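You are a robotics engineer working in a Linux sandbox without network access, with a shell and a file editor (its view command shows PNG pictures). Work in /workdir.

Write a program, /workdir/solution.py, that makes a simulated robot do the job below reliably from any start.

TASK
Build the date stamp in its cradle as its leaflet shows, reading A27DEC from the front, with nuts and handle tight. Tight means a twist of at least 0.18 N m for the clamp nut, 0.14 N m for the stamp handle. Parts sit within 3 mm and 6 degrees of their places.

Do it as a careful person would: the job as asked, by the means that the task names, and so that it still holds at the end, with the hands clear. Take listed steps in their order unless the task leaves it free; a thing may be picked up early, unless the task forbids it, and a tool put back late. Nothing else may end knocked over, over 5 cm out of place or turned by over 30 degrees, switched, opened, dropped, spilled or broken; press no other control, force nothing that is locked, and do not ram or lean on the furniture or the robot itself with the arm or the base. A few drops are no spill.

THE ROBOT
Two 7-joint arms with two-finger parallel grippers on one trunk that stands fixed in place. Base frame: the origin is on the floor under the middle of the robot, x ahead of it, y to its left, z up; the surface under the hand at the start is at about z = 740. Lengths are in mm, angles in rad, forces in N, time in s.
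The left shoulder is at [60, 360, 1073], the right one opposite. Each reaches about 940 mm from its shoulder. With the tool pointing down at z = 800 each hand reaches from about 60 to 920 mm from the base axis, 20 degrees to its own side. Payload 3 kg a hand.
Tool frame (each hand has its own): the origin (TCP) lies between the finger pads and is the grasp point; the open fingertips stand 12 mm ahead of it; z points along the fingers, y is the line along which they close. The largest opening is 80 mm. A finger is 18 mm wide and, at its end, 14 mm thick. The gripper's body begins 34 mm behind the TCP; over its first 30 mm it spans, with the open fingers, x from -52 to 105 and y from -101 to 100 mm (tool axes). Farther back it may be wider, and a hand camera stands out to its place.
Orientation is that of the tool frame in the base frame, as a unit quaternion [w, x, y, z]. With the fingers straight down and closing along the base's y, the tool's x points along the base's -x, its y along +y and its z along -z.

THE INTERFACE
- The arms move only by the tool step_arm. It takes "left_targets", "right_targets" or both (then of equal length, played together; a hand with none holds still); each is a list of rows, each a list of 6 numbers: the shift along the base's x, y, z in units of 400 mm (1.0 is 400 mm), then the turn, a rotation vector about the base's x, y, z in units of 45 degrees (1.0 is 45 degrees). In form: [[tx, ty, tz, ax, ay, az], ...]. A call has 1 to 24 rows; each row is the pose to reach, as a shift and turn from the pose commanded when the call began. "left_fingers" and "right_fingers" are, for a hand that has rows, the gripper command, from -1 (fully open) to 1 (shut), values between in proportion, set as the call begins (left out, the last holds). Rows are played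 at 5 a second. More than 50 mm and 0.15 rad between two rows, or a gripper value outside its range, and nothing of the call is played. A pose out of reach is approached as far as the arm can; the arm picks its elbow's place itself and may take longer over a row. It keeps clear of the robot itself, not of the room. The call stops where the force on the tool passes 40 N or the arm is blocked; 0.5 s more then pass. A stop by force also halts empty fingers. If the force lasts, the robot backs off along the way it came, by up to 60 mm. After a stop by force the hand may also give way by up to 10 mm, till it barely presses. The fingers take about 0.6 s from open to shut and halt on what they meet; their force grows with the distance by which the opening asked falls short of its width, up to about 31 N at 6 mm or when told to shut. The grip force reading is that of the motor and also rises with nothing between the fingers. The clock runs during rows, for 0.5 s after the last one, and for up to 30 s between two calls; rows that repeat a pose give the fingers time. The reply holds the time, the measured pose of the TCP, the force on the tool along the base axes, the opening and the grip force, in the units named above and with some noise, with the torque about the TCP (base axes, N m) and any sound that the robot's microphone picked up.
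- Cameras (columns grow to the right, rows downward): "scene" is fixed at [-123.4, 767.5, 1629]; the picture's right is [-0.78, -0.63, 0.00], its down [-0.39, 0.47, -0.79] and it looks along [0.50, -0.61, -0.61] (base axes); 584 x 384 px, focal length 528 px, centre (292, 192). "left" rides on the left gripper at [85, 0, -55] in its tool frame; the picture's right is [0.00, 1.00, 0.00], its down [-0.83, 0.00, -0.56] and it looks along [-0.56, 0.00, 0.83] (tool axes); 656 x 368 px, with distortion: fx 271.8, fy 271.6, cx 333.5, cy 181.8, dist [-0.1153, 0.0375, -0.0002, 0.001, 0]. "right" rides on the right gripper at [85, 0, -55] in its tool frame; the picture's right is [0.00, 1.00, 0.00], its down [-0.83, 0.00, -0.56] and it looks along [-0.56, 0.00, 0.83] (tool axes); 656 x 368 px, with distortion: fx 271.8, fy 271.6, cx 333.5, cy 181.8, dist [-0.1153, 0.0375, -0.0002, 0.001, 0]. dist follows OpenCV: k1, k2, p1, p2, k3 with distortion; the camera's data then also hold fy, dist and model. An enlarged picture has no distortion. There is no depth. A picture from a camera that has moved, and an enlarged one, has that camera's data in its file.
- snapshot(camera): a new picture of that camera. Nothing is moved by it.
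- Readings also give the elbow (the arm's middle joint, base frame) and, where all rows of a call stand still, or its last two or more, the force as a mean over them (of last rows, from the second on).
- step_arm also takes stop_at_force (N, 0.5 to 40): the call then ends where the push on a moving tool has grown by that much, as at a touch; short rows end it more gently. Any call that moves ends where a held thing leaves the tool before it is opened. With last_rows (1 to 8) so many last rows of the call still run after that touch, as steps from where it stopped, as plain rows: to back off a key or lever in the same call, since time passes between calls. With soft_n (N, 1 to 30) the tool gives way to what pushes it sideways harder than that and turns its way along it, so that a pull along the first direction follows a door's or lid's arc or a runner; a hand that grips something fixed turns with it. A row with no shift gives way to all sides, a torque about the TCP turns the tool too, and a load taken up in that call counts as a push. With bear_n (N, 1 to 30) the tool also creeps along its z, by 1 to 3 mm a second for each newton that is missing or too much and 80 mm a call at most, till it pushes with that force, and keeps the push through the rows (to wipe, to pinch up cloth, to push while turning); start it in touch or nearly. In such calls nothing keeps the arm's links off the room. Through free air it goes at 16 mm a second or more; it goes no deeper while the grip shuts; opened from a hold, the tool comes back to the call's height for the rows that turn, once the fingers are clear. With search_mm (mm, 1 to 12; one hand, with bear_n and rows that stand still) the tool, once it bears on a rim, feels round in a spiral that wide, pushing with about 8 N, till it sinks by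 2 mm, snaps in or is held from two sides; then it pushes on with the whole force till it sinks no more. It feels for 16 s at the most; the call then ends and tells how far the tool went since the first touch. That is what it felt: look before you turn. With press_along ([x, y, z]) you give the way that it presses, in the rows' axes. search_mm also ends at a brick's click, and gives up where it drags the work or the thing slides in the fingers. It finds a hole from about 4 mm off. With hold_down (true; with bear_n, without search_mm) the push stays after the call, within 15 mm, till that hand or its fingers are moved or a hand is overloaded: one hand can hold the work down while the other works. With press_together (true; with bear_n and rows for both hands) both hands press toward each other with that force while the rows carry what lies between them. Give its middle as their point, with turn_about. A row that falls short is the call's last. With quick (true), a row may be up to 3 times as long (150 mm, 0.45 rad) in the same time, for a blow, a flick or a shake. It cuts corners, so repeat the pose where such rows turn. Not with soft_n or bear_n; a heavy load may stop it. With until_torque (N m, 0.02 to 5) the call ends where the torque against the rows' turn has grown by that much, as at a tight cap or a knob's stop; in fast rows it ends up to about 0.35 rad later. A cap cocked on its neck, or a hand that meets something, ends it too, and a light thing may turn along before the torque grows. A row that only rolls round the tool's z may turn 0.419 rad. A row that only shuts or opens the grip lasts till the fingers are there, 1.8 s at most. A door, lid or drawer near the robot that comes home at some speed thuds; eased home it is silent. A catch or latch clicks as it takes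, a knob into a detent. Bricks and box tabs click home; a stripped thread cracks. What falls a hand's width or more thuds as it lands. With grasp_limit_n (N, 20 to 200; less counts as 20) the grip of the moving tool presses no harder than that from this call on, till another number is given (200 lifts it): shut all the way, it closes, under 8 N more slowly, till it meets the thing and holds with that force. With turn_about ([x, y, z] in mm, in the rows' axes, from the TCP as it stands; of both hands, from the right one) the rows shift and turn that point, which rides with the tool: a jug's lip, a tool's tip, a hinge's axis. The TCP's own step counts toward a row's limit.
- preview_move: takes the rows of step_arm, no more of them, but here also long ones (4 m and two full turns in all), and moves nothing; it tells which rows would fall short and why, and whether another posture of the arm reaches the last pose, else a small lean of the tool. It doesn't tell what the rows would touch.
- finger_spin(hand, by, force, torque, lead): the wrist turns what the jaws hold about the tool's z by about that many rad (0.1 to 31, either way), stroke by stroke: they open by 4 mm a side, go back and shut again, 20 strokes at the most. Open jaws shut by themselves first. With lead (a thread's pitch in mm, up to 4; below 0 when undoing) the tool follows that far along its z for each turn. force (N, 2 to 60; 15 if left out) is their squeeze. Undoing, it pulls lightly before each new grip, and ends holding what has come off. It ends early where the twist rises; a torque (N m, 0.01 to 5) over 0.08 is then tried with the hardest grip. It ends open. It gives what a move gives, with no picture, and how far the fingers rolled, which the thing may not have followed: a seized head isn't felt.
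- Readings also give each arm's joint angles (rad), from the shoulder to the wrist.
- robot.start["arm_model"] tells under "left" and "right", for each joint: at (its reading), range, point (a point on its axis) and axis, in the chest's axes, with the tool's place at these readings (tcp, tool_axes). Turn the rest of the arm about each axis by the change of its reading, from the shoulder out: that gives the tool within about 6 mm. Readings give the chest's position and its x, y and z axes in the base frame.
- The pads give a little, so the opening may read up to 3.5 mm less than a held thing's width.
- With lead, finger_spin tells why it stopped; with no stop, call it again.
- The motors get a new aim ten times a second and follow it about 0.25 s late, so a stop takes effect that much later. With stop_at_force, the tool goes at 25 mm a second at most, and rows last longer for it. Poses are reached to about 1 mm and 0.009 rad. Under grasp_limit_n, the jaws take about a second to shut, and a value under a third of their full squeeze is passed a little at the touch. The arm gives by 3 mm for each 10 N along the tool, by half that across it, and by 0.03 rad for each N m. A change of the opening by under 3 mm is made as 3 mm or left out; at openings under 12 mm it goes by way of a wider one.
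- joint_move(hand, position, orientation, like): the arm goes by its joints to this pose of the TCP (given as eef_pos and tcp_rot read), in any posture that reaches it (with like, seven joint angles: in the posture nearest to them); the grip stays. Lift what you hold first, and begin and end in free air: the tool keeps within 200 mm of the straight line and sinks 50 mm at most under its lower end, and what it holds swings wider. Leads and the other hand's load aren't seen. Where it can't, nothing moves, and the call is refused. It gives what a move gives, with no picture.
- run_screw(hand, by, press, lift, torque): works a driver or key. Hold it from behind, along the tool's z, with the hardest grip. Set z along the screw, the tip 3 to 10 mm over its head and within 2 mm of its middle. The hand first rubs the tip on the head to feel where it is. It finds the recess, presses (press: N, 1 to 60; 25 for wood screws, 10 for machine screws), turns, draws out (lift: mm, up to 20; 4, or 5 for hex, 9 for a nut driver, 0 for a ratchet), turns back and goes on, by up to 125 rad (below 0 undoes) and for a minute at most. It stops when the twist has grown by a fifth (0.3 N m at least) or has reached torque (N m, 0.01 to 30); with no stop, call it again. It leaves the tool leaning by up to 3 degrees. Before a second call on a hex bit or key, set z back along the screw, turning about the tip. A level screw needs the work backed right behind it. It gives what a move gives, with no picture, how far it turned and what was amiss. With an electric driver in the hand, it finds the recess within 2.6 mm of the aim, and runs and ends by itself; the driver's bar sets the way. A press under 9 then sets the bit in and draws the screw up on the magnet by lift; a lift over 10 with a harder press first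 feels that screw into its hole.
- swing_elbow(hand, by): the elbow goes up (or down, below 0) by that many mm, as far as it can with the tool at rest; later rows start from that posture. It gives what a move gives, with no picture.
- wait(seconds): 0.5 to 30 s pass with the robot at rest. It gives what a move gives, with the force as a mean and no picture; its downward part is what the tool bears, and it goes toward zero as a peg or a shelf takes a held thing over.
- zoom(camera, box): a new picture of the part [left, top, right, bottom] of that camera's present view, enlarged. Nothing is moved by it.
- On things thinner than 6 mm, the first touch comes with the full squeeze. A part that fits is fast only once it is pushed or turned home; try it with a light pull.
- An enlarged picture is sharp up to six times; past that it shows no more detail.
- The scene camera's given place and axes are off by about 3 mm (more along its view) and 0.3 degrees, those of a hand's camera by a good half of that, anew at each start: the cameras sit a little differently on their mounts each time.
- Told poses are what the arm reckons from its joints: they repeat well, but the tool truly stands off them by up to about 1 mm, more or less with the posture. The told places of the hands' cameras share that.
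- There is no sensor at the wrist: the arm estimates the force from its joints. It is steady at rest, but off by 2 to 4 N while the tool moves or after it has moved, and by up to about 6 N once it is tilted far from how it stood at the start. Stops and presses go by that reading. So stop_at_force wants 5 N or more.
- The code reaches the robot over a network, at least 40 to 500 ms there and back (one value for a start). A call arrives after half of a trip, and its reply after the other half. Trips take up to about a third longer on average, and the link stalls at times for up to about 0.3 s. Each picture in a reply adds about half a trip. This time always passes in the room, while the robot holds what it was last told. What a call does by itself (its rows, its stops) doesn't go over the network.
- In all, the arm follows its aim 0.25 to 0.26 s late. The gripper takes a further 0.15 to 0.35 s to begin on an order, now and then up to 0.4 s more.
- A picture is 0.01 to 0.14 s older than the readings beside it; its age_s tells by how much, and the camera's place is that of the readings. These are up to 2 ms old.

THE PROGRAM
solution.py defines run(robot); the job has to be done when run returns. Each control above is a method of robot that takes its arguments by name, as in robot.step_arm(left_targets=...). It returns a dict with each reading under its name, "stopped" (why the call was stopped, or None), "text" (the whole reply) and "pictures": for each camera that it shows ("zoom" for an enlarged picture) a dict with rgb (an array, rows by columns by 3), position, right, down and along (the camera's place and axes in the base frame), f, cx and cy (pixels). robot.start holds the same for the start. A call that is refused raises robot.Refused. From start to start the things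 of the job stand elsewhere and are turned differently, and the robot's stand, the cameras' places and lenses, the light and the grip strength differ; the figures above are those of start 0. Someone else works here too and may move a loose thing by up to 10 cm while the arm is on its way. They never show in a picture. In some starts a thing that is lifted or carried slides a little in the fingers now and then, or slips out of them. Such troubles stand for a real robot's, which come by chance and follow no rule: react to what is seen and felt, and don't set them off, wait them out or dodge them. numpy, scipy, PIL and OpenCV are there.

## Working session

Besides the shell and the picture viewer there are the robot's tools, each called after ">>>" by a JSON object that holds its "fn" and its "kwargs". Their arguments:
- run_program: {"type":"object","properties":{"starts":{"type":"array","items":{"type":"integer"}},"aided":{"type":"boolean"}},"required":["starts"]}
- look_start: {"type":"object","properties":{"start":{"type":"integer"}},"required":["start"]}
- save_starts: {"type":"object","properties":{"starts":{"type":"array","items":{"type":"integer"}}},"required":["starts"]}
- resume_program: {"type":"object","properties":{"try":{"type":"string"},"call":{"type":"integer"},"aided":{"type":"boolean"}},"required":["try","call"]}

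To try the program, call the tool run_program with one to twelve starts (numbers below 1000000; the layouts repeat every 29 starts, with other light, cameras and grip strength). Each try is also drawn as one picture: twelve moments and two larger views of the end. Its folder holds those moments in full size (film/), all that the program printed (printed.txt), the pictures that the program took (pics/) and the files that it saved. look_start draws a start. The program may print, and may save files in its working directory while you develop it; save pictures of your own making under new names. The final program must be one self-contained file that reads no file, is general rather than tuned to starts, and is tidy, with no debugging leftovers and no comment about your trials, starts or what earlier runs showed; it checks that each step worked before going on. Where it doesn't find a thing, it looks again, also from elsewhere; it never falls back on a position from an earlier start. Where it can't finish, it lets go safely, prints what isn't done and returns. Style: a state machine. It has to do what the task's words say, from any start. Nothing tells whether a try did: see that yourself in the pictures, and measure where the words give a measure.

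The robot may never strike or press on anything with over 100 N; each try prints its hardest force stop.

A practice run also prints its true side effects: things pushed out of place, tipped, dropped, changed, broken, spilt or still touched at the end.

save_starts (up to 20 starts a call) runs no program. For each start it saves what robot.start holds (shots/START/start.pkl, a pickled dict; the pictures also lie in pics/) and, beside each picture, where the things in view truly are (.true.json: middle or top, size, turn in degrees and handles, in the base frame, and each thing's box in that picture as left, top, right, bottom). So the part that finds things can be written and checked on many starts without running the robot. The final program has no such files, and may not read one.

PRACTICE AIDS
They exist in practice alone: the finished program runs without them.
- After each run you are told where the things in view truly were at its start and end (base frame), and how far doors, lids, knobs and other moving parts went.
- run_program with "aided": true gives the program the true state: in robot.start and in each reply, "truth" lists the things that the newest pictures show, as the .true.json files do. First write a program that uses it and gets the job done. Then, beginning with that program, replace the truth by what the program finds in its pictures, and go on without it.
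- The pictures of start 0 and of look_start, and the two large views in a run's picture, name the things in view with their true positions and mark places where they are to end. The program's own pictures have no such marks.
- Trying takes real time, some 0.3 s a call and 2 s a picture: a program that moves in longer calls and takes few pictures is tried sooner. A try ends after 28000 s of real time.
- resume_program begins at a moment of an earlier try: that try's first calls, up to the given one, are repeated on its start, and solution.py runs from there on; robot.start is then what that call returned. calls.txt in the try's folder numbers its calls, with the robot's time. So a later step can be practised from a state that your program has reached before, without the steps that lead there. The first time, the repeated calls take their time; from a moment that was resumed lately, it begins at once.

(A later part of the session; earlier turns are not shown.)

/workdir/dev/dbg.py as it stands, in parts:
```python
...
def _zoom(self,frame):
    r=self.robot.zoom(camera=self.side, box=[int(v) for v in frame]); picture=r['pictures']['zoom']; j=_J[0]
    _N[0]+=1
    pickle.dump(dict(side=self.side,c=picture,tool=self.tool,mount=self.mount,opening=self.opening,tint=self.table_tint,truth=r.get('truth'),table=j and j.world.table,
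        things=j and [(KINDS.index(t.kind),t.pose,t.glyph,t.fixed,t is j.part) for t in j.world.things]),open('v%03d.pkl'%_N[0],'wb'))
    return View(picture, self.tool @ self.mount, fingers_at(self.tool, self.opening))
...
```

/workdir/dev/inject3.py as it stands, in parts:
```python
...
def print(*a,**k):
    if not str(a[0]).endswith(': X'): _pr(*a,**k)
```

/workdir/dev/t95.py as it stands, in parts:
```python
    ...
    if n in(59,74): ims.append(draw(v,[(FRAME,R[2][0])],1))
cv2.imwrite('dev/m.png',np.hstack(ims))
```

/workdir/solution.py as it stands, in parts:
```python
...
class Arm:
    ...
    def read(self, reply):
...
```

>>> {"fn": "run_program", "kwargs": {"starts": [155,156,157,158,159,160,161,162]}}

```text
start 155: the program ran to its end; ended at 1551 s after 808 calls; force stops 0; side effects: none; picture: runs/047_start155/film.png
truly, at the start (base frame, mm): type frame middle [500.0, -299.0, 762.0], turned 96.0 degrees; letter a type middle [761.0, 97.0, 756.0], turned 102.0 degrees; figure two type middle [576.0, 106.0, 756.0], turned 16.0 degrees; figure seven type middle [765.0, 185.0, 756.0], turned -42.0 degrees; letter d type middle [511.0, 326.0, 756.0], turned 43.0 degrees; letter e type middle [428.0, -236.0, 756.0], turned 113.0 degrees; letter c type middle [497.0, 63.0, 756.0], turned -61.0 degrees; clear cover middle [600.0, -102.0, 760.0], turned -122.0 degrees; clamp nut middle [745.0, -176.0, 749.0], turned -94.0 degrees; clamp nut middle [690.0, -316.0, 749.0], turned -78.0 degrees; stamp handle middle [739.0, -507.0, 755.0], turned -38.0 degrees; figure four type middle [520.0, 170.0, 762.0], turned -90.0 degrees; figure three type middle [520.0, 210.0, 762.0], turned -90.0 degrees; figure holder middle [520.0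, 190.0, 749.0], turned -90.0 degrees; letter b type middle [640.0, 230.0, 762.0], turned -90.0 degrees; letter holder middle [640.0, 190.0, 749.0], turned -90.0 degrees
truly, at the end (base frame, mm): type frame middle [635.0, -75.0, 782.0], turned 90.0 degrees; letter a type middle [634.0, -26.0, 772.0], turned -90.0 degrees; figure two type middle [635.0, -45.0, 772.0], turned -90.0 degrees; figure seven type middle [635.0, -65.0, 772.0], turned -90.0 degrees; letter d type middle [635.0, -84.0, 772.0], turned -90.0 degrees; letter e type middle [635.0, -104.0, 772.0], turned -90.0 degrees; letter c type middle [636.0, -124.0, 772.0], turned -90.0 degrees; clear cover middle [635.0, -75.0, 796.0], turned -90.0 degrees; clamp nut middle [635.0, -148.0, 805.0], turned -128.0 degrees; clamp nut middle [635.0, -2.0, 805.0], turned -47.0 degrees; stamp handle middle [635.0, -75.0, 832.0], turned -94.0 degrees; figure three type middle [520.0, 210.0, 762.0], turned -90.0 degrees; figure four type middle [520.0, 170.0, 762.0], turned -90.0 degrees; cover rest middle [600.0, -345.0, 746.0], turned -90.0 degrees; figure holder middle [520.0, 190.0, 749.0], turned -90.0 degrees; letter b type middle [640.0, 230.0, 762.0], turned -90.0 degrees
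truly, parts that move: spray bottle trigger turns from 0 (shut) to 20 (open) degrees: -0 at the start, -0 to -0 on the way, -0 at the end
fit the left clamp nut: the nut is not as it was last seen
The stamp is built.

start 156: the program ran to its end; ended at 1744 s after 890 calls; force stops 0; side effects: none; picture: runs/047_start156/film.png
truly, at the start (base frame, mm): type frame middle [575.0, -463.0, 762.0], turned -153.0 degrees; letter a type middle [575.0, 70.0, 756.0], turned -75.0 degrees; figure two type middle [758.0, 347.0, 756.0], turned 18.0 degrees; figure seven type middle [793.0, 57.0, 756.0], turned 43.0 degrees; letter d type middle [606.0, 24.0, 756.0], turned 75.0 degrees; letter e type middle [493.0, 268.0, 756.0], turned -109.0 degrees; letter c type middle [572.0, -56.0, 756.0], turned -130.0 degrees; clear cover middle [522.0, -221.0, 752.0], turned 168.0 degrees; clamp nut middle [668.0, -240.0, 749.0], turned -10.0 degrees; clamp nut middle [797.0, -380.0, 749.0], turned -105.0 degrees; stamp handle middle [873.0, -339.0, 755.0], turned 126.0 degrees; figure four type middle [570.0, 220.0, 762.0], turned -90.0 degrees; cover rest middle [565.0, -229.0, 746.0], turned -107.0 degrees; figure three type middle [570.0, 260.0, 762.0], turned -90.0 degrees; figure holder middle [570.0, 240.0, 749.0], turned -90.0 degrees; letter holder middle [690.0, 240.0, 749.0], turned -90.0 degrees
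truly, at the end (base frame, mm): type frame middle [685.0, -26.0, 782.0], turned -90.0 degrees; letter a type middle [685.0, 23.0, 772.0], turned -90.0 degrees; figure two type middle [685.0, 4.0, 772.0], turned -90.0 degrees; figure seven type middle [685.0, -16.0, 772.0], turned -90.0 degrees; letter d type middle [685.0, -35.0, 772.0], turned -90.0 degrees; letter e type middle [685.0, -55.0, 772.0], turned -89.0 degrees; letter c type middle [685.0, -74.0, 772.0], turned -90.0 degrees; clear cover middle [685.0, -25.0, 796.0], turned -90.0 degrees; clamp nut middle [685.0, -99.0, 805.0], turned 54.0 degrees; clamp nut middle [685.0, 47.0, 805.0], turned -29.0 degrees; stamp handle middle [685.0, -26.0, 832.0], turned -88.0 degrees; figure three type middle [570.0, 260.0, 762.0], turned -90.0 degrees; figure four type middle [570.0, 220.0, 762.0], turned -90.0 degrees; figure holder middle [570.0, 240.0, 749.0], turned -90.0 degrees; cover rest middle [565.0, -229.0, 746.0], turned -107.0 degrees
fit the stamp handle: stopped in row 5 (right hand): the held thing left the tool; the commanded pose is now the measured one
The stamp is built.

start 157: the program ran to its end; ended at 1624 s after 776 calls; force stops 0; side effects: none; picture: runs/047_start157/film.png
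truly, at the start (base frame, mm): type frame middle [479.0, -228.0, 762.0], turned -121.0 degrees; letter a type middle [726.0, 250.0, 756.0], turned -80.0 degrees; figure two type middle [481.0, 44.0, 756.0], turned -49.0 degrees; figure seven type middle [710.0, 9.0, 756.0], turned -162.0 degrees; letter d type middle [536.0, 87.0, 756.0], turned 47.0 degrees; letter e type middle [694.0, 331.0, 756.0], turned 173.0 degrees; letter c type middle [582.0, 226.0, 756.0], turned 112.0 degrees; clear cover middle [484.0, -76.0, 748.0], turned -171.0 degrees; clamp nut middle [626.0, -201.0, 749.0], turned -78.0 degrees; clamp nut middle [698.0, -264.0, 749.0], turned -112.0 degrees; stamp handle middle [595.0, -394.0, 776.0], turned -114.0 degrees; letter holder middle [640.0, 240.0, 749.0], turned -90.0 degrees; letter b type middle [640.0, 280.0, 762.0], turned -90.0 degrees; figure four type middle [520.0, 220.0, 762.0], turned -90.0 degrees; cover rest middle [600.0, -295.0, 746.0], turned -90.0 degrees; figure three type middle [520.0, 260.0, 762.0], turned -90.0 degrees
truly, at the end (base frame, mm): type frame middle [635.0, -25.0, 782.0], turned -90.0 degrees; letter a type middle [635.0, 24.0, 772.0], turned -90.0 degrees; figure two type middle [635.0, 4.0, 772.0], turned -90.0 degrees; figure seven type middle [635.0, -15.0, 772.0], turned -90.0 degrees; letter d type middle [635.0, -35.0, 772.0], turned -90.0 degrees; letter e type middle [635.0, -54.0, 772.0], turned -90.0 degrees; letter c type middle [636.0, -74.0, 772.0], turned -90.0 degrees; clear cover middle [635.0, -25.0, 796.0], turned 90.0 degrees; clamp nut middle [635.0, -98.0, 805.0], turned -5.0 degrees; clamp nut middle [635.0, 48.0, 805.0], turned -69.0 degrees; stamp handle middle [635.0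, -25.0, 832.0], turned -39.0 degrees; figure three type middle [520.0, 260.0, 762.0], turned -90.0 degrees; figure four type middle [520.0, 220.0, 762.0], turned -90.0 degrees; figure holder middle [520.0, 240.0, 749.0], turned -90.0 degrees; cover rest middle [600.0, -295.0, 746.0], turned -90.0 degrees; letter b type middle [640.0, 280.0, 762.0], turned -90.0 degrees
The stamp is built.

start 158: the program ran to its end; ended at 1802 s after 865 calls; force stops 0; side effects: none; picture: runs/047_start158/film.png
truly, at the start (base frame, mm): type frame middle [550.0, -121.0, 762.0], turned -97.0 degrees; letter a type middle [819.0, 91.0, 756.0], turned 164.0 degrees; figure two type middle [786.0, 209.0, 756.0], turned 112.0 degrees; figure seven type middle [520.0, 39.0, 756.0], turned -103.0 degrees; letter d type middle [489.0, -83.0, 756.0], turned -175.0 degrees; letter e type middle [815.0, -33.0, 756.0], turned -41.0 degrees; letter c type middle [558.0, 78.0, 756.0], turned -65.0 degrees; clear cover middle [684.0, -260.0, 760.0], turned 79.0 degrees; clamp nut middle [749.0, -269.0, 749.0], turned -74.0 degrees; clamp nut middle [770.0, -339.0, 749.0], turned -28.0 degrees; stamp handle middle [696.0, -468.0, 776.0], turned -116.0 degrees; figure four type middle [570.0, 170.0, 762.0], turned -90.0 degrees; figure three type middle [570.0, 210.0, 762.0], turned -90.0 degrees; figure holder middle [570.0, 190.0, 749.0], turned -90.0 degrees; letter b type middle [690.0, 230.0, 762.0], turned -90.0 degrees; letter holder middle [690.0, 190.0, 749.0], turned -90.0 degrees
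truly, at the end (base frame, mm): type frame middle [685.0, -75.0, 782.0], turned -90.0 degrees; letter a type middle [685.0, -26.0, 772.0], turned -90.0 degrees; figure two type middle [685.0, -45.0, 772.0], turned -90.0 degrees; figure seven type middle [685.0, -65.0, 772.0], turned -90.0 degrees; letter d type middle [685.0, -85.0, 772.0], turned -89.0 degrees; letter e type middle [685.0, -104.0, 772.0], turned -90.0 degrees; letter c type middle [685.0, -124.0, 772.0], turned -90.0 degrees; clear cover middle [685.0, -74.0, 796.0], turned 90.0 degrees; clamp nut middle [685.0, -148.0, 805.0], turned 69.0 degrees; clamp nut middle [685.0, -2.0, 805.0], turned -23.0 degrees; stamp handle middle [685.0, -74.0, 832.0], turned -46.0 degrees; spray bottle middle [250.0, 660.0, 885.0], turned 90.0 degrees; figure three type middle [570.0, 210.0, 762.0], turned -90.0 degrees; figure four type middle [570.0, 170.0, 762.0], turned -90.0 degrees; figure holder middle [570.0, 190.0, 749.0], turned -90.0 degrees; cover rest middle [651.0, -345.0, 746.0], turned -91.0 degrees
fit the type frame: stopped (right hand): the held thing left the tool; the commanded pose is now the measured one
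fit the type 2: stopped in row 5 (right hand): the held thing left the tool; the commanded pose is now the measured one
The stamp is built.

start 159: the program ran to its end; ended at 1563 s after 765 calls; force stops 0; side effects: none; picture: runs/047_start159/film.png
truly, at the start (base frame, mm): type frame middle [496.0, -232.0, 762.0], turned 106.0 degrees; letter a type middle [527.0, -98.0, 756.0], turned -90.0 degrees; figure two type middle [552.0, 334.0, 756.0], turned 12.0 degrees; figure seven type middle [461.0, 72.0, 756.0], turned -174.0 degrees; letter d type middle [452.0, 149.0, 756.0], turned 94.0 degrees; letter e type middle [575.0, -124.0, 756.0], turned -126.0 degrees; letter c type middle [519.0, 37.0, 756.0], turned -172.0 degrees; clear cover middle [612.0, -311.0, 760.0], turned -107.0 degrees; clamp nut middle [707.0, -238.0, 749.0], turned -58.0 degrees; clamp nut middle [792.0, -229.0, 749.0], turned -74.0 degrees; stamp handle middle [832.0, -397.0, 755.0], turned 139.0 degrees; figure four type middle [520.0, 170.0, 762.0], turned -90.0 degrees; letter b type middle [640.0, 230.0, 762.0], turned -90.0 degrees; figure three type middle [520.0, 210.0, 762.0], turned -90.0 degrees; letter holder middle [640.0, 190.0, 749.0], turned -90.0 degrees; figure holder middle [520.0, 190.0, 749.0], turned -90.0 degrees
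truly, at the end (base frame, mm): type frame middle [635.0, -75.0, 782.0], turned 90.0 degrees; letter a type middle [634.0, -27.0, 772.0], turned -90.0 degrees; figure two type middle [635.0, -46.0, 772.0], turned -90.0 degrees; figure seven type middle [635.0, -66.0, 772.0], turned -90.0 degrees; letter d type middle [635.0, -85.0, 772.0], turned -90.0 degrees; letter e type middle [635.0, -105.0, 772.0], turned -90.0 degrees; letter c type middle [636.0, -124.0, 772.0], turned -90.0 degrees; clear cover middle [635.0, -76.0, 796.0], turned -90.0 degrees; clamp nut middle [635.0, -148.0, 805.0], turned -123.0 degrees; clamp nut middle [635.0, -2.0, 805.0], turned 8.0 degrees; stamp handle middle [635.0, -76.0, 832.0], turned -72.0 degrees; figure three type middle [520.0, 210.0, 762.0], turned -90.0 degrees; figure four type middle [520.0, 170.0, 762.0], turned -90.0 degrees; figure holder middle [520.0, 190.0, 749.0], turned -90.0 degrees; cover rest middle [624.0, -350.0, 746.0], turned -102.0 degrees; letter b type middle [640.0, 230.0, 762.0], turned -90.0 degrees
truly, parts that move: spray bottle trigger turns from 0 (shut) to 20 (open) degrees: -0 at the start, -0 to -0 on the way, -0 at the end
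The stamp is built.

start 160: the program ran to its end; ended at 1436 s after 725 calls; force stops 0; side effects: none; picture: runs/047_start160/film.png
truly, at the start (base frame, mm): type frame middle [786.0, -465.0, 762.0], turned 102.0 degrees; letter a type middle [499.0, 325.0, 756.0], turned 77.0 degrees; figure two type middle [581.0, 314.0, 756.0], turned 39.0 degrees; figure seven type middle [466.0, 103.0, 756.0], turned 3.0 degrees; letter d type middle [681.0, 349.0, 756.0], turned -37.0 degrees; letter e type middle [455.0, 220.0, 756.0], turned -36.0 degrees; letter c type middle [737.0, -59.0, 756.0], turned 130.0 degrees; clear cover middle [497.0, -270.0, 748.0], turned 85.0 degrees; clamp nut middle [769.0, -132.0, 749.0], turned -80.0 degrees; clamp nut middle [733.0, -270.0, 749.0], turned -71.0 degrees; stamp handle middle [638.0, -476.0, 755.0], turned 5.0 degrees; cover rest middle [600.0, -345.0, 746.0], turned -90.0 degrees; figure four type middle [520.0, 170.0, 762.0], turned -90.0 degrees; letter b type middle [640.0, 230.0, 762.0], turned -90.0 degrees; figure three type middle [520.0, 210.0, 762.0], turned -90.0 degrees; letter holder middle [640.0, 190.0, 749.0], turned -90.0 degrees
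truly, at the end (base frame, mm): type frame middle [635.0, -75.0, 782.0], turned 90.0 degrees; letter a type middle [635.0, -26.0, 772.0], turned -90.0 degrees; figure two type middle [635.0, -46.0, 772.0], turned -90.0 degrees; figure seven type middle [635.0, -65.0, 772.0], turned -90.0 degrees; letter d type middle [635.0, -85.0, 772.0], turned -90.0 degrees; letter e type middle [635.0, -104.0, 772.0], turned -90.0 degrees; letter c type middle [636.0, -123.0, 772.0], turned -90.0 degrees; clear cover middle [635.0, -75.0, 796.0], turned 90.0 degrees; clamp nut middle [635.0, -148.0, 805.0], turned -27.0 degrees; clamp nut middle [635.0, -2.0, 805.0], turned 57.0 degrees; stamp handle middle [635.0, -75.0, 832.0], turned -115.0 degrees; figure three type middle [520.0, 210.0, 762.0], turned -90.0 degrees; figure four type middle [520.0, 170.0, 762.0], turned -90.0 degrees; cover rest middle [600.0, -345.0, 746.0], turned -90.0 degrees; figure holder middle [520.0, 190.0, 749.0], turned -90.0 degrees; letter b type middle [640.0, 230.0, 762.0], turned -90.0 degrees
truly, parts that move: spray bottle trigger turns from 0 (shut) to 20 (open) degrees: -0 at the start, -0 to -0 on the way, -0 at the end
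The stamp is built.

start 161: the program ran to its end; ended at 1875 s after 956 calls; force stops 0; side effects: none; picture: runs/047_start161/film.png
truly, at the start (base frame, mm): type frame middle [597.0, -383.0, 762.0], turned 83.0 degrees; letter a type middle [820.0, 160.0, 756.0], turned 67.0 degrees; figure two type middle [849.0, 370.0, 756.0], turned 118.0 degrees; figure seven type middle [682.0, 180.0, 756.0], turned 135.0 degrees; letter d type middle [569.0, 31.0, 756.0], turned 1.0 degrees; letter e type middle [672.0, 350.0, 756.0], turned -149.0 degrees; letter c type middle [535.0, 379.0, 756.0], turned 171.0 degrees; clear cover middle [679.0, -5.0, 759.0], turned -34.0 degrees; clamp nut middle [749.0, -190.0, 749.0], turned 114.0 degrees; clamp nut middle [798.0, -232.0, 749.0], turned -91.0 degrees; stamp handle middle [843.0, -422.0, 755.0], turned 160.0 degrees; figure four type middle [620.0, 220.0, 762.0], turned -90.0 degrees; figure three type middle [620.0, 260.0, 762.0], turned -90.0 degrees; figure holder middle [620.0, 240.0, 749.0], turned -90.0 degrees; cover rest middle [700.0, -295.0, 746.0], turned -90.0 degrees; letter b type middle [740.0, 280.0, 762.0], turned -90.0 degrees
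truly, at the end (base frame, mm): type frame middle [735.0, -25.0, 782.0], turned 90.0 degrees; letter a type middle [735.0, 23.0, 772.0], turned -90.0 degrees; figure two type middle [735.0, 4.0, 772.0], turned -90.0 degrees; figure seven type middle [735.0, -16.0, 772.0], turned -90.0 degrees; letter d type middle [735.0, -35.0, 772.0], turned -89.0 degrees; letter e type middle [735.0, -55.0, 772.0], turned -90.0 degrees; letter c type middle [735.0, -74.0, 772.0], turned -90.0 degrees; clear cover middle [735.0, -25.0, 796.0], turned -90.0 degrees; clamp nut middle [735.0, -98.0, 805.0], turned 65.0 degrees; clamp nut middle [735.0, 48.0, 805.0], turned 28.0 degrees; stamp handle middle [735.0, -25.0, 832.0], turned -96.0 degrees; figure three type middle [620.0, 260.0, 762.0], turned -90.0 degrees; spray bottle middle [300.0, 710.0, 885.0], turned 90.0 degrees; figure four type middle [620.0, 220.0, 762.0], turned -90.0 degrees; figure holder middle [620.0, 240.0, 749.0], turned -90.0 degrees
fit the type C: stopped (left hand): the held thing left the tool; the commanded pose is now the measured one
The stamp is built.

start 162: the program ran to its end; ended at 1697 s after 856 calls; force stops 0; side effects: none; picture: runs/047_start162/film.png
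truly, at the start (base frame, mm): type frame middle [424.0, -189.0, 762.0], turned 90.0 degrees; letter a type middle [530.0, 132.0, 756.0], turned 91.0 degrees; figure two type middle [668.0, 54.0, 756.0], turned -126.0 degrees; figure seven type middle [459.0, -17.0, 756.0], turned -66.0 degrees; letter d type middle [698.0, -150.0, 756.0], turned 88.0 degrees; letter e type middle [675.0, 237.0, 756.0], turned -106.0 degrees; letter c type middle [689.0, 377.0, 756.0], turned 119.0 degrees; clear cover middle [526.0, -51.0, 756.0], turned 97.0 degrees; clamp nut middle [754.0, -168.0, 749.0], turned -54.0 degrees; clamp nut middle [650.0, -220.0, 749.0], turned -68.0 degrees; stamp handle middle [732.0, -245.0, 755.0], turned 1.0 degrees; cover rest middle [550.0, -295.0, 746.0], turned -90.0 degrees; figure four type middle [470.0, 220.0, 762.0], turned -90.0 degrees; letter b type middle [590.0, 280.0, 762.0], turned -90.0 degrees; letter holder middle [590.0, 240.0, 749.0], turned -90.0 degrees; figure three type middle [470.0, 260.0, 762.0], turned -90.0 degrees
truly, at the end (base frame, mm): type frame middle [585.0, -25.0, 782.0], turned 90.0 degrees; letter a type middle [585.0, 24.0, 772.0], turned -90.0 degrees; figure two type middle [585.0, 4.0, 772.0], turned -90.0 degrees; figure seven type middle [585.0, -15.0, 772.0], turned -90.0 degrees; letter d type middle [585.0, -35.0, 772.0], turned -90.0 degrees; letter e type middle [585.0, -54.0, 772.0], turned -90.0 degrees; letter c type middle [585.0, -74.0, 772.0], turned -90.0 degrees; clear cover middle [585.0, -26.0, 796.0], turned 90.0 degrees; clamp nut middle [585.0, 48.0, 805.0], turned 75.0 degrees; clamp nut middle [585.0, -98.0, 805.0], turned -21.0 degrees; stamp handle middle [585.0, -26.0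, 832.0], turned -25.0 degrees; figure three type middle [470.0, 260.0, 762.0], turned -90.0 degrees; figure four type middle [470.0, 220.0, 762.0], turned -90.0 degrees; figure holder middle [470.0, 240.0, 749.0], turned -90.0 degrees; cover rest middle [550.0, -295.0, 746.0], turned -90.0 degrees; letter b type middle [590.0, 280.0, 762.0], turned -90.0 degrees
fit the left clamp nut: the fingers did not close on the part as they should
The stamp is built.
```

>>> {"fn": "run_program", "kwargs": {"starts": [163,164,165,166,167,168,169,170]}}

```text
start 163: the program ran to its end; ended at 1473 s after 798 calls; force stops 0; side effects: none; picture: runs/048_start163/film.png
truly, at the start (base frame, mm): type frame middle [513.0, -241.0, 762.0], turned -9.0 degrees; letter a type middle [697.0, 192.0, 756.0], turned 76.0 degrees; figure two type middle [699.0, 141.0, 756.0], turned -159.0 degrees; figure seven type middle [444.0, 54.0, 748.0], turned -112.0 degrees; letter d type middle [596.0, 313.0, 756.0], turned -161.0 degrees; letter e type middle [411.0, 146.0, 756.0], turned 50.0 degrees; letter c type middle [455.0, 284.0, 756.0], turned 137.0 degrees; clear cover middle [500.0, -81.0, 748.0], turned -138.0 degrees; clamp nut middle [759.0, -189.0, 749.0], turned -51.0 degrees; clamp nut middle [721.0, -305.0, 749.0], turned -82.0 degrees; stamp handle middle [800.0, -383.0, 755.0], turned 136.0 degrees; figure three type middle [506.0, 129.0, 762.0], turned -89.0 degrees; figure four type middle [506.0, 89.0, 762.0], turned -89.0 degrees; figure holder middle [506.0, 109.0, 749.0], turned -89.0 degrees; cover rest middle [600.0, -345.0, 746.0], turned -90.0 degrees; letter b type middle [640.0, 230.0, 762.0], turned -90.0 degrees
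truly, at the end (base frame, mm): type frame middle [635.0, -75.0, 782.0], turned 90.0 degrees; letter a type middle [635.0, -26.0, 772.0], turned -90.0 degrees; figure two type middle [635.0, -46.0, 772.0], turned -90.0 degrees; figure seven type middle [635.0, -65.0, 772.0], turned -90.0 degrees; letter d type middle [635.0, -85.0, 772.0], turned -90.0 degrees; letter e type middle [635.0, -104.0, 772.0], turned -90.0 degrees; letter c type middle [635.0, -124.0, 772.0], turned -90.0 degrees; clear cover middle [636.0, -75.0, 796.0], turned -90.0 degrees; clamp nut middle [635.0, -148.0, 805.0], turned -51.0 degrees; clamp nut middle [635.0, -2.0, 805.0], turned 51.0 degrees; stamp handle middle [636.0, -75.0, 832.0], turned -8.0 degrees; cover rest middle [600.0, -345.0, 746.0], turned -90.0 degrees; figure three type middle [506.0, 129.0, 762.0], turned -89.0 degrees; letter b type middle [640.0, 230.0, 762.0], turned -90.0 degrees
truly, parts that move: spray bottle trigger turns from 0 (shut) to 20 (open) degrees: -0 at the start, -0 to -0 on the way, -0 at the end
fit the clear cover: the cover is not as it was last seen
The stamp is built.

start 164: the program ran to its end; ended at 1949 s after 829 calls; force stops 0; side effects: none; picture: runs/048_start164/film.png
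truly, at the start (base frame, mm): type frame middle [624.0, -140.0, 762.0], turned -51.0 degrees; letter a type middle [821.0, 54.0, 756.0], turned -29.0 degrees; figure two type middle [617.0, -27.0, 756.0], turned -86.0 degrees; figure seven type middle [605.0, 75.0, 756.0], turned 79.0 degrees; letter d type middle [616.0, 131.0, 756.0], turned -71.0 degrees; letter e type middle [678.0, 143.0, 756.0], turned -48.0 degrees; letter c type middle [739.0, 415.0, 756.0], turned 141.0 degrees; clear cover middle [612.0, -397.0, 748.0], turned -29.0 degrees; clamp nut middle [734.0, -197.0, 749.0], turned 19.0 degrees; clamp nut middle [737.0, -364.0, 749.0], turned 114.0 degrees; stamp handle middle [830.0, -468.0, 755.0], turned -65.0 degrees; figure four type middle [620.0, 220.0, 762.0], turned -90.0 degrees; cover rest middle [642.0, -322.0, 746.0], turned -86.0 degrees; figure three type middle [620.0, 260.0, 762.0], turned -90.0 degrees; figure holder middle [620.0, 240.0, 749.0], turned -90.0 degrees; letter b type middle [740.0, 280.0, 762.0], turned -90.0 degrees
truly, at the end (base frame, mm): type frame middle [735.0, -25.0, 782.0], turned -90.0 degrees; letter a type middle [735.0, 24.0, 772.0], turned -90.0 degrees; figure two type middle [735.0, 4.0, 772.0], turned -90.0 degrees; figure seven type middle [735.0, -15.0, 772.0], turned -90.0 degrees; letter d type middle [735.0, -35.0, 772.0], turned -90.0 degrees; letter e type middle [735.0, -54.0, 772.0], turned -90.0 degrees; letter c type middle [735.0, -74.0, 772.0], turned -90.0 degrees; clear cover middle [734.0, -25.0, 796.0], turned -90.0 degrees; clamp nut middle [735.0, -98.0, 805.0], turned 74.0 degrees; clamp nut middle [735.0, 48.0, 805.0], turned 144.0 degrees; stamp handle middle [734.0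, -25.0, 832.0], turned -121.0 degrees; figure three type middle [620.0, 260.0, 762.0], turned -90.0 degrees; figure four type middle [620.0, 220.0, 762.0], turned -90.0 degrees; cover rest middle [642.0, -322.0, 746.0], turned -86.0 degrees; figure holder middle [620.0, 240.0, 749.0], turned -90.0 degrees
The stamp is built.

start 165: the program ran to its end; ended at 2077 s after 904 calls; force stops 0; side effects: none; picture: runs/048_start165/film.png
truly, at the start (base frame, mm): type frame middle [556.0, -338.0, 762.0], turned -95.0 degrees; letter a type middle [569.0, 373.0, 756.0], turned -150.0 degrees; figure two type middle [512.0, 58.0, 756.0], turned 62.0 degrees; figure seven type middle [832.0, 144.0, 756.0], turned 174.0 degrees; letter d type middle [492.0, 183.0, 756.0], turned 90.0 degrees; letter e type middle [516.0, -118.0, 756.0], turned 21.0 degrees; letter c type middle [629.0, 72.0, 756.0], turned -156.0 degrees; clear cover middle [654.0, -59.0, 760.0], turned -12.0 degrees; clamp nut middle [713.0, -278.0, 749.0], turned 179.0 degrees; clamp nut middle [761.0, -307.0, 749.0], turned 166.0 degrees; stamp handle middle [814.0, -476.0, 755.0], turned 105.0 degrees; figure four type middle [570.0, 170.0, 762.0], turned -90.0 degrees; figure three type middle [570.0, 210.0, 762.0], turned -90.0 degrees; figure holder middle [570.0, 190.0, 749.0], turned -90.0 degrees; letter b type middle [690.0, 230.0, 762.0], turned -90.0 degrees; letter holder middle [690.0, 190.0, 749.0], turned -90.0 degrees
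truly, at the end (base frame, mm): type frame middle [685.0, -75.0, 782.0], turned -90.0 degrees; letter a type middle [685.0, -26.0, 772.0], turned -89.0 degrees; figure two type middle [685.0, -45.0, 772.0], turned -90.0 degrees; figure seven type middle [685.0, -65.0, 772.0], turned -90.0 degrees; letter d type middle [685.0, -85.0, 772.0], turned -90.0 degrees; letter e type middle [685.0, -104.0, 772.0], turned -89.0 degrees; letter c type middle [685.0, -124.0, 772.0], turned -90.0 degrees; clear cover middle [685.0, -75.0, 796.0], turned -90.0 degrees; clamp nut middle [685.0, -148.0, 805.0], turned -122.0 degrees; clamp nut middle [685.0, -2.0, 805.0], turned -140.0 degrees; stamp handle middle [685.0, -75.0, 832.0], turned 101.0 degrees; figure three type middle [570.0, 210.0, 762.0], turned -90.0 degrees; figure four type middle [570.0, 170.0, 762.0], turned -90.0 degrees; figure holder middle [570.0, 190.0, 749.0], turned -90.0 degrees; cover rest middle [650.0, -345.0, 746.0], turned -90.0 degrees
truly, parts that move: spray bottle trigger turns from 0 (shut) to 20 (open) degrees: -0 at the start, -0 to -0 on the way, -0 at the end
fit the type frame: stopped (left hand): the held thing left the tool; the commanded pose is now the measured one
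fit the clear cover: stopped (right hand): the held thing left the tool; the commanded pose is now the measured one
fit the stamp handle: stopped (right hand): the held thing left the tool; the commanded pose is now the measured one
The stamp is built.

start 166: the program ran to its end; ended at 2071 s after 1043 calls; force stops 0; side effects: none; picture: runs/048_start166/film.png
truly, at the start (base frame, mm): type frame middle [590.0, -261.0, 762.0], turned 95.0 degrees; letter a type middle [816.0, 11.0, 756.0], turned 93.0 degrees; figure two type middle [549.0, 290.0, 756.0], turned 54.0 degrees; figure seven type middle [537.0, 141.0, 756.0], turned 15.0 degrees; letter d type middle [546.0, -5.0, 756.0], turned 26.0 degrees; letter e type middle [606.0, -20.0, 756.0], turned 68.0 degrees; letter c type middle [807.0, 265.0, 756.0], turned -172.0 degrees; clear cover middle [679.0, -138.0, 759.0], turned 104.0 degrees; clamp nut middle [812.0, -127.0, 749.0], turned -91.0 degrees; clamp nut middle [813.0, -343.0, 749.0], turned 46.0 degrees; stamp handle middle [715.0, -437.0, 755.0], turned 70.0 degrees; figure four type middle [620.0, 220.0, 762.0], turned -90.0 degrees; figure three type middle [620.0, 260.0, 762.0], turned -90.0 degrees; figure holder middle [620.0, 240.0, 749.0], turned -90.0 degrees; letter b type middle [740.0, 280.0, 762.0], turned -90.0 degrees; letter holder middle [740.0, 240.0, 749.0], turned -90.0 degrees
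truly, at the end (base frame, mm): type frame middle [735.0, -25.0, 782.0], turned 90.0 degrees; letter a type middle [735.0, 23.0, 772.0], turned -90.0 degrees; figure two type middle [735.0, 4.0, 772.0], turned -90.0 degrees; figure seven type middle [735.0, -16.0, 772.0], turned -90.0 degrees; letter d type middle [735.0, -35.0, 772.0], turned -90.0 degrees; letter e type middle [735.0, -55.0, 772.0], turned -90.0 degrees; letter c type middle [736.0, -74.0, 772.0], turned -90.0 degrees; clear cover middle [736.0, -26.0, 796.0], turned -90.0 degrees; clamp nut middle [735.0, 48.0, 805.0], turned -141.0 degrees; clamp nut middle [735.0, -98.0, 805.0], turned 18.0 degrees; stamp handle middle [736.0, -26.0, 832.0], turned -130.0 degrees; figure three type middle [620.0, 260.0, 762.0], turned -90.0 degrees; spray bottle middle [300.0, 710.0, 885.0], turned 90.0 degrees; figure four type middle [620.0, 220.0, 762.0], turned -90.0 degrees; figure holder middle [620.0, 240.0, 749.0], turned -90.0 degrees
fit the type frame: the cover is not as it was last seen
fit the type 7: stopped (right hand): the held thing left the tool; the commanded pose is now the measured one
The stamp is built.

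start 167: the program ran to its end; ended at 1859 s after 890 calls; force stops 0; side effects: none; picture: runs/048_start167/film.png
truly, at the start (base frame, mm): type frame middle [439.0, -330.0, 762.0], turned -55.0 degrees; letter a type middle [746.0, 193.0, 756.0], turned -129.0 degrees; figure two type middle [678.0, 111.0, 756.0], turned -79.0 degrees; figure seven type middle [449.0, -180.0, 756.0], turned -8.0 degrees; letter d type middle [669.0, 343.0, 756.0], turned 55.0 degrees; letter e type middle [511.0, 355.0, 756.0], turned 87.0 degrees; letter c type middle [392.0, 33.0, 756.0], turned 46.0 degrees; clear cover middle [567.0, -368.0, 755.0], turned 72.0 degrees; clamp nut middle [622.0, -207.0, 749.0], turned -118.0 degrees; clamp nut middle [669.0, -340.0, 749.0], turned -162.0 degrees; stamp handle middle [733.0, -380.0, 755.0], turned 101.0 degrees; cover rest middle [550.0, -245.0, 746.0], turned -92.0 degrees; figure four type middle [470.0, 220.0, 762.0], turned -90.0 degrees; figure three type middle [470.0, 260.0, 762.0], turned -90.0 degrees; letter holder middle [590.0, 240.0, 749.0], turned -90.0 degrees; letter b type middle [590.0, 280.0, 762.0], turned -90.0 degrees
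truly, at the end (base frame, mm): type frame middle [585.0, -25.0, 782.0], turned 90.0 degrees; letter a type middle [585.0, 23.0, 772.0], turned -90.0 degrees; figure two type middle [585.0, 4.0, 772.0], turned -90.0 degrees; figure seven type middle [585.0, -16.0, 772.0], turned -90.0 degrees; letter d type middle [585.0, -35.0, 772.0], turned -90.0 degrees; letter e type middle [585.0, -55.0, 772.0], turned -90.0 degrees; letter c type middle [585.0, -74.0, 772.0], turned -90.0 degrees; clear cover middle [585.0, -26.0, 796.0], turned 90.0 degrees; clamp nut middle [585.0, -98.0, 805.0], turned -137.0 degrees; clamp nut middle [585.0, 48.0, 805.0], turned -87.0 degrees; stamp handle middle [585.0, -26.0, 832.0], turned -163.0 degrees; figure three type middle [470.0, 260.0, 762.0], turned -90.0 degrees; figure four type middle [470.0, 220.0, 762.0], turned -90.0 degrees; figure holder middle [470.0, 240.0, 749.0], turned -90.0 degrees; letter b type middle [590.0, 280.0, 762.0], turned -90.0 degrees; cover rest middle [550.0, -245.0, 746.0], turned -92.0 degrees
fit the type 2: stopped (right hand): the held thing left the tool; the commanded pose is now the measured one
fit the left clamp nut: the nut is not as it was last seen
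The stamp is built.

start 168: the program ran to its end; ended at 1787 s after 904 calls; force stops 0; side effects: none; picture: runs/048_start168/film.png
truly, at the start (base frame, mm): type frame middle [537.0, -330.0, 762.0], turned 91.0 degrees; letter a type middle [761.0, 348.0, 756.0], turned -98.0 degrees; figure two type middle [495.0, -53.0, 756.0], turned -107.0 degrees; figure seven type middle [756.0, -98.0, 756.0], turned -99.0 degrees; letter d type middle [818.0, 40.0, 756.0], turned -69.0 degrees; letter e type middle [488.0, 136.0, 756.0], turned -111.0 degrees; letter c type middle [616.0, 331.0, 756.0], turned 40.0 degrees; clear cover middle [550.0, -202.0, 748.0], turned 177.0 degrees; clamp nut middle [822.0, -175.0, 749.0], turned -147.0 degrees; clamp nut middle [728.0, -323.0, 749.0], turned 18.0 degrees; stamp handle middle [797.0, -295.0, 776.0], turned -64.0 degrees; cover rest middle [650.0, -345.0, 746.0], turned -90.0 degrees; figure four type middle [570.0, 170.0, 762.0], turned -90.0 degrees; figure three type middle [570.0, 210.0, 762.0], turned -90.0 degrees; figure holder middle [570.0, 190.0, 749.0], turned -90.0 degrees; letter b type middle [690.0, 230.0, 762.0], turned -90.0 degrees
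truly, at the end (base frame, mm): type frame middle [685.0, -75.0, 782.0], turned 90.0 degrees; letter a type middle [684.0, -27.0, 772.0], turned -90.0 degrees; figure two type middle [685.0, -46.0, 772.0], turned -90.0 degrees; figure seven type middle [685.0, -66.0, 772.0], turned -90.0 degrees; letter d type middle [685.0, -85.0, 772.0], turned -90.0 degrees; letter e type middle [685.0, -105.0, 772.0], turned -90.0 degrees; letter c type middle [685.0, -124.0, 772.0], turned -89.0 degrees; clear cover middle [685.0, -76.0, 796.0], turned -90.0 degrees; clamp nut middle [685.0, -148.0, 805.0], turned -125.0 degrees; clamp nut middle [685.0, -2.0, 805.0], turned -14.0 degrees; stamp handle middle [685.0, -76.0, 832.0], turned -132.0 degrees; spray bottle middle [250.0, 660.0, 885.0], turned 90.0 degrees; figure three type middle [570.0, 210.0, 762.0], turned -90.0 degrees; figure four type middle [570.0, 170.0, 762.0], turned -90.0 degrees; figure holder middle [570.0, 190.0, 749.0], turned -90.0 degrees; cover rest middle [650.0, -345.0, 746.0], turned -90.0 degrees
fit the type 2: stopped in row 5 (right hand): the held thing left the tool; the commanded pose is now the measured one
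fit the type 2: stopped (right hand): the held thing left the tool; the commanded pose is now the measured one
fit the stamp handle: stopped in row 5 (right hand): the held thing left the tool; the commanded pose is now the measured one
The stamp is built.

start 169: the program ran to its end; ended at 1528 s after 764 calls; force stops 0; side effects: none; picture: runs/048_start169/film.png
truly, at the start (base frame, mm): type frame middle [559.0, -111.0, 762.0], turned -55.0 degrees; letter a type middle [585.0, 38.0, 756.0], turned 45.0 degrees; figure two type middle [786.0, 99.0, 756.0], turned -165.0 degrees; figure seven type middle [801.0, -58.0, 756.0], turned 51.0 degrees; letter d type middle [833.0, 345.0, 756.0], turned -56.0 degrees; letter e type middle [482.0, 86.0, 756.0], turned -179.0 degrees; letter c type middle [743.0, -70.0, 756.0], turned -48.0 degrees; clear cover middle [574.0, -302.0, 758.0], turned -18.0 degrees; clamp nut middle [812.0, -225.0, 749.0], turned 39.0 degrees; clamp nut middle [770.0, -368.0, 749.0], turned 61.0 degrees; stamp handle middle [700.0, -504.0, 755.0], turned -166.0 degrees; figure four type middle [570.0, 170.0, 762.0], turned -90.0 degrees; figure three type middle [570.0, 210.0, 762.0], turned -90.0 degrees; figure holder middle [570.0, 190.0, 749.0], turned -90.0 degrees; letter b type middle [690.0, 230.0, 762.0], turned -90.0 degrees; letter holder middle [690.0, 190.0, 749.0], turned -90.0 degrees
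truly, at the end (base frame, mm): type frame middle [685.0, -75.0, 782.0], turned -90.0 degrees; letter a type middle [685.0, -26.0, 772.0], turned -89.0 degrees; figure two type middle [685.0, -46.0, 772.0], turned -90.0 degrees; figure seven type middle [685.0, -65.0, 772.0], turned -90.0 degrees; letter d type middle [685.0, -85.0, 772.0], turned -90.0 degrees; letter e type middle [685.0, -104.0, 772.0], turned -90.0 degrees; letter c type middle [685.0, -124.0, 772.0], turned -89.0 degrees; clear cover middle [686.0, -75.0, 796.0], turned 90.0 degrees; clamp nut middle [685.0, -148.0, 805.0], turned 93.0 degrees; clamp nut middle [685.0, -2.0, 805.0], turned 135.0 degrees; stamp handle middle [686.0, -75.0, 832.0], turned -111.0 degrees; figure three type middle [570.0, 210.0, 762.0], turned -90.0 degrees; cover rest middle [618.0, -362.0, 746.0], turned -90.0 degrees; figure four type middle [570.0, 170.0, 762.0], turned -90.0 degrees; figure holder middle [570.0, 190.0, 749.0], turned -90.0 degrees
truly, parts that move: spray bottle trigger turns from 0 (shut) to 20 (open) degrees: -0 at the start, -0 to -0 on the way, -0 at the end
fit the type frame: it did not go home
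The stamp is built.

start 170: the program ran to its end; ended at 2191 s after 1181 calls; force stops 0; side effects: none; picture: runs/048_start170/film.png
truly, at the start (base frame, mm): type frame middle [583.0, -117.0, 762.0], turned -63.0 degrees; letter a type middle [681.0, 203.0, 756.0], turned 152.0 degrees; figure two type middle [685.0, 453.0, 756.0], turned -105.0 degrees; figure seven type middle [558.0, 381.0, 756.0], turned 159.0 degrees; letter d type middle [540.0, 123.0, 756.0], turned -134.0 degrees; letter e type middle [610.0, 3.0, 756.0], turned -12.0 degrees; letter c type middle [833.0, 358.0, 756.0], turned 19.0 degrees; clear cover middle [714.0, -157.0, 760.0], turned -91.0 degrees; clamp nut middle [817.0, -28.0, 749.0], turned -32.0 degrees; clamp nut middle [835.0, -273.0, 749.0], turned -70.0 degrees; stamp handle middle [813.0, -182.0, 755.0], turned 4.0 degrees; figure four type middle [620.0, 270.0, 762.0], turned -90.0 degrees; figure three type middle [620.0, 310.0, 762.0], turned -90.0 degrees; figure holder middle [620.0, 290.0, 749.0], turned -90.0 degrees; cover rest middle [682.0, -285.0, 746.0], turned -104.0 degrees; letter b type middle [740.0, 330.0, 762.0], turned -90.0 degrees
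truly, at the end (base frame, mm): type frame middle [735.0, 25.0, 782.0], turned -90.0 degrees; letter a type middle [735.0, 74.0, 772.0], turned -90.0 degrees; figure two type middle [735.0, 55.0, 772.0], turned -89.0 degrees; figure seven type middle [735.0, 35.0, 772.0], turned -90.0 degrees; letter d type middle [735.0, 16.0, 772.0], turned -90.0 degrees; letter e type middle [735.0, -4.0, 772.0], turned -90.0 degrees; letter c type middle [736.0, -23.0, 772.0], turned -90.0 degrees; clear cover middle [735.0, 25.0, 796.0], turned 90.0 degrees; clamp nut middle [735.0, 98.0, 805.0], turned -158.0 degrees; clamp nut middle [735.0, -48.0, 805.0], turned 45.0 degrees; stamp handle middle [735.0, 25.0, 832.0], turned 68.0 degrees; figure three type middle [620.0, 310.0, 762.0], turned -90.0 degrees; figure four type middle [620.0, 270.0, 762.0], turned -90.0 degrees; figure holder middle [620.0, 290.0, 749.0], turned -90.0 degrees
fit the type 7: stopped (left hand): the held thing left the tool; the commanded pose is now the measured one
fit the type C: stopped (left hand): the held thing left the tool; the commanded pose is now the measured one
fit the type C: stopped (left hand): the held thing left the tool; the commanded pose is now the measured one
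The stamp is built.
```

```bash
cd /workdir && cmp solution.py dev/final_v4.py && cmp solution.py runs/048_start170/solution.py && cmp solution.py runs/047_start155/solution.py && echo same
echo "slips per try:"; grep -c "left the tool\|slipped" runs/04[78]_*/printed.txt | tr '\n' ' '; echo; cat runs/04[78]_*/printed.txt | grep -c "left the tool\|slipped"
grep -n -i "open(\|pickle\|imwrite\|truth\|debug\|trial\|todo\|sleep" solution.py
python3 - <<'E'
import glob,cv2,numpy as np,ast,collections
ims=[]
for d in sorted(glob.glob('runs/04[78]_start*')):
    fs=sorted(glob.glob(d+'/pics/*_zoom.png'),key=lambda f:int(f.split('/')[-1].split('_')[0]))
    im=cv2.resize(cv2.imread(fs[-2]),(400,225)); cv2.putText(im,d[-3:]+' #'+fs[-2].split('/')[-1][:-9],(5,20),0,.6,(0,255,255),2); ims.append(im)
cv2.imwrite('dev/m.png',np.vstack([np.hstack(ims[i:i+4]) for i in range(0,16,4)]))
t=ast.parse(open('solution.py').read()); used=collections.Counter()
for n in ast.walk(t):
    if isinstance(n,ast.Name) and isinstance(n.ctx,ast.Load): used[n.id]+=1
    if isinstance(n,ast.Attribute) and isinstance(n.ctx,ast.Load): used[n.attr]+=1
defs=[n.name for n in ast.walk(t) if isinstance(n,(ast.FunctionDef,ast.ClassDef))]+[m.id for n in t.body if isinstance(n,ast.Assign) for g in n.targets for m in ast.walk(g) if isinstance(m,ast.Name)]+[n.attr for n in ast.walk(t) if isinstance(n,ast.Attribute) and isinstance(n.ctx,ast.Store)]
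print('unused:',sorted({d for d in defs if not used[d] and not used[d.upper()]}))
E
```

```text
same
slips per try:
runs/047_start155/printed.txt:0 runs/047_start156/printed.txt:1 runs/047_start157/printed.txt:0 runs/047_start158/printed.txt:2 runs/047_start159/printed.txt:0 runs/047_start160/printed.txt:0 runs/047_start161/printed.txt:1 runs/047_start162/printed.txt:0 runs/048_start163/printed.txt:0 runs/048_start164/printed.txt:0 runs/048_start165/printed.txt:3 runs/048_start166/printed.txt:1 runs/048_start167/printed.txt:1 runs/048_start168/printed.txt:3 runs/048_start169/printed.txt:0 runs/048_start170/printed.txt:3 
15
1774:    def reopen(self, seat):
1811:        self.reopen(seat)
unused: []
```

View /workdir/dev/m.png

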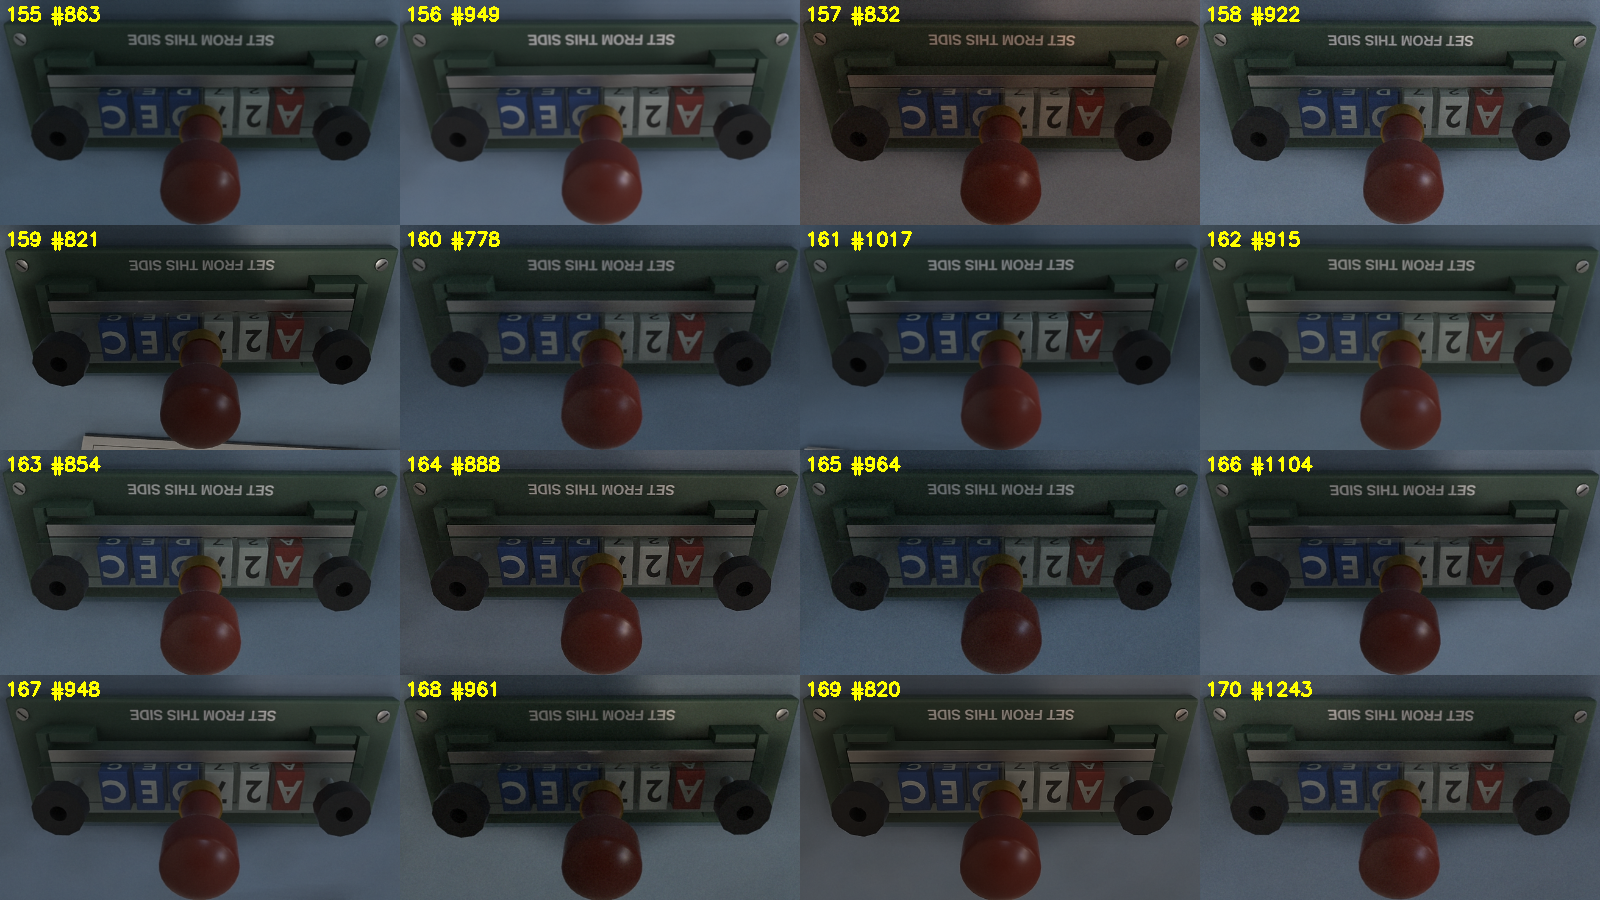

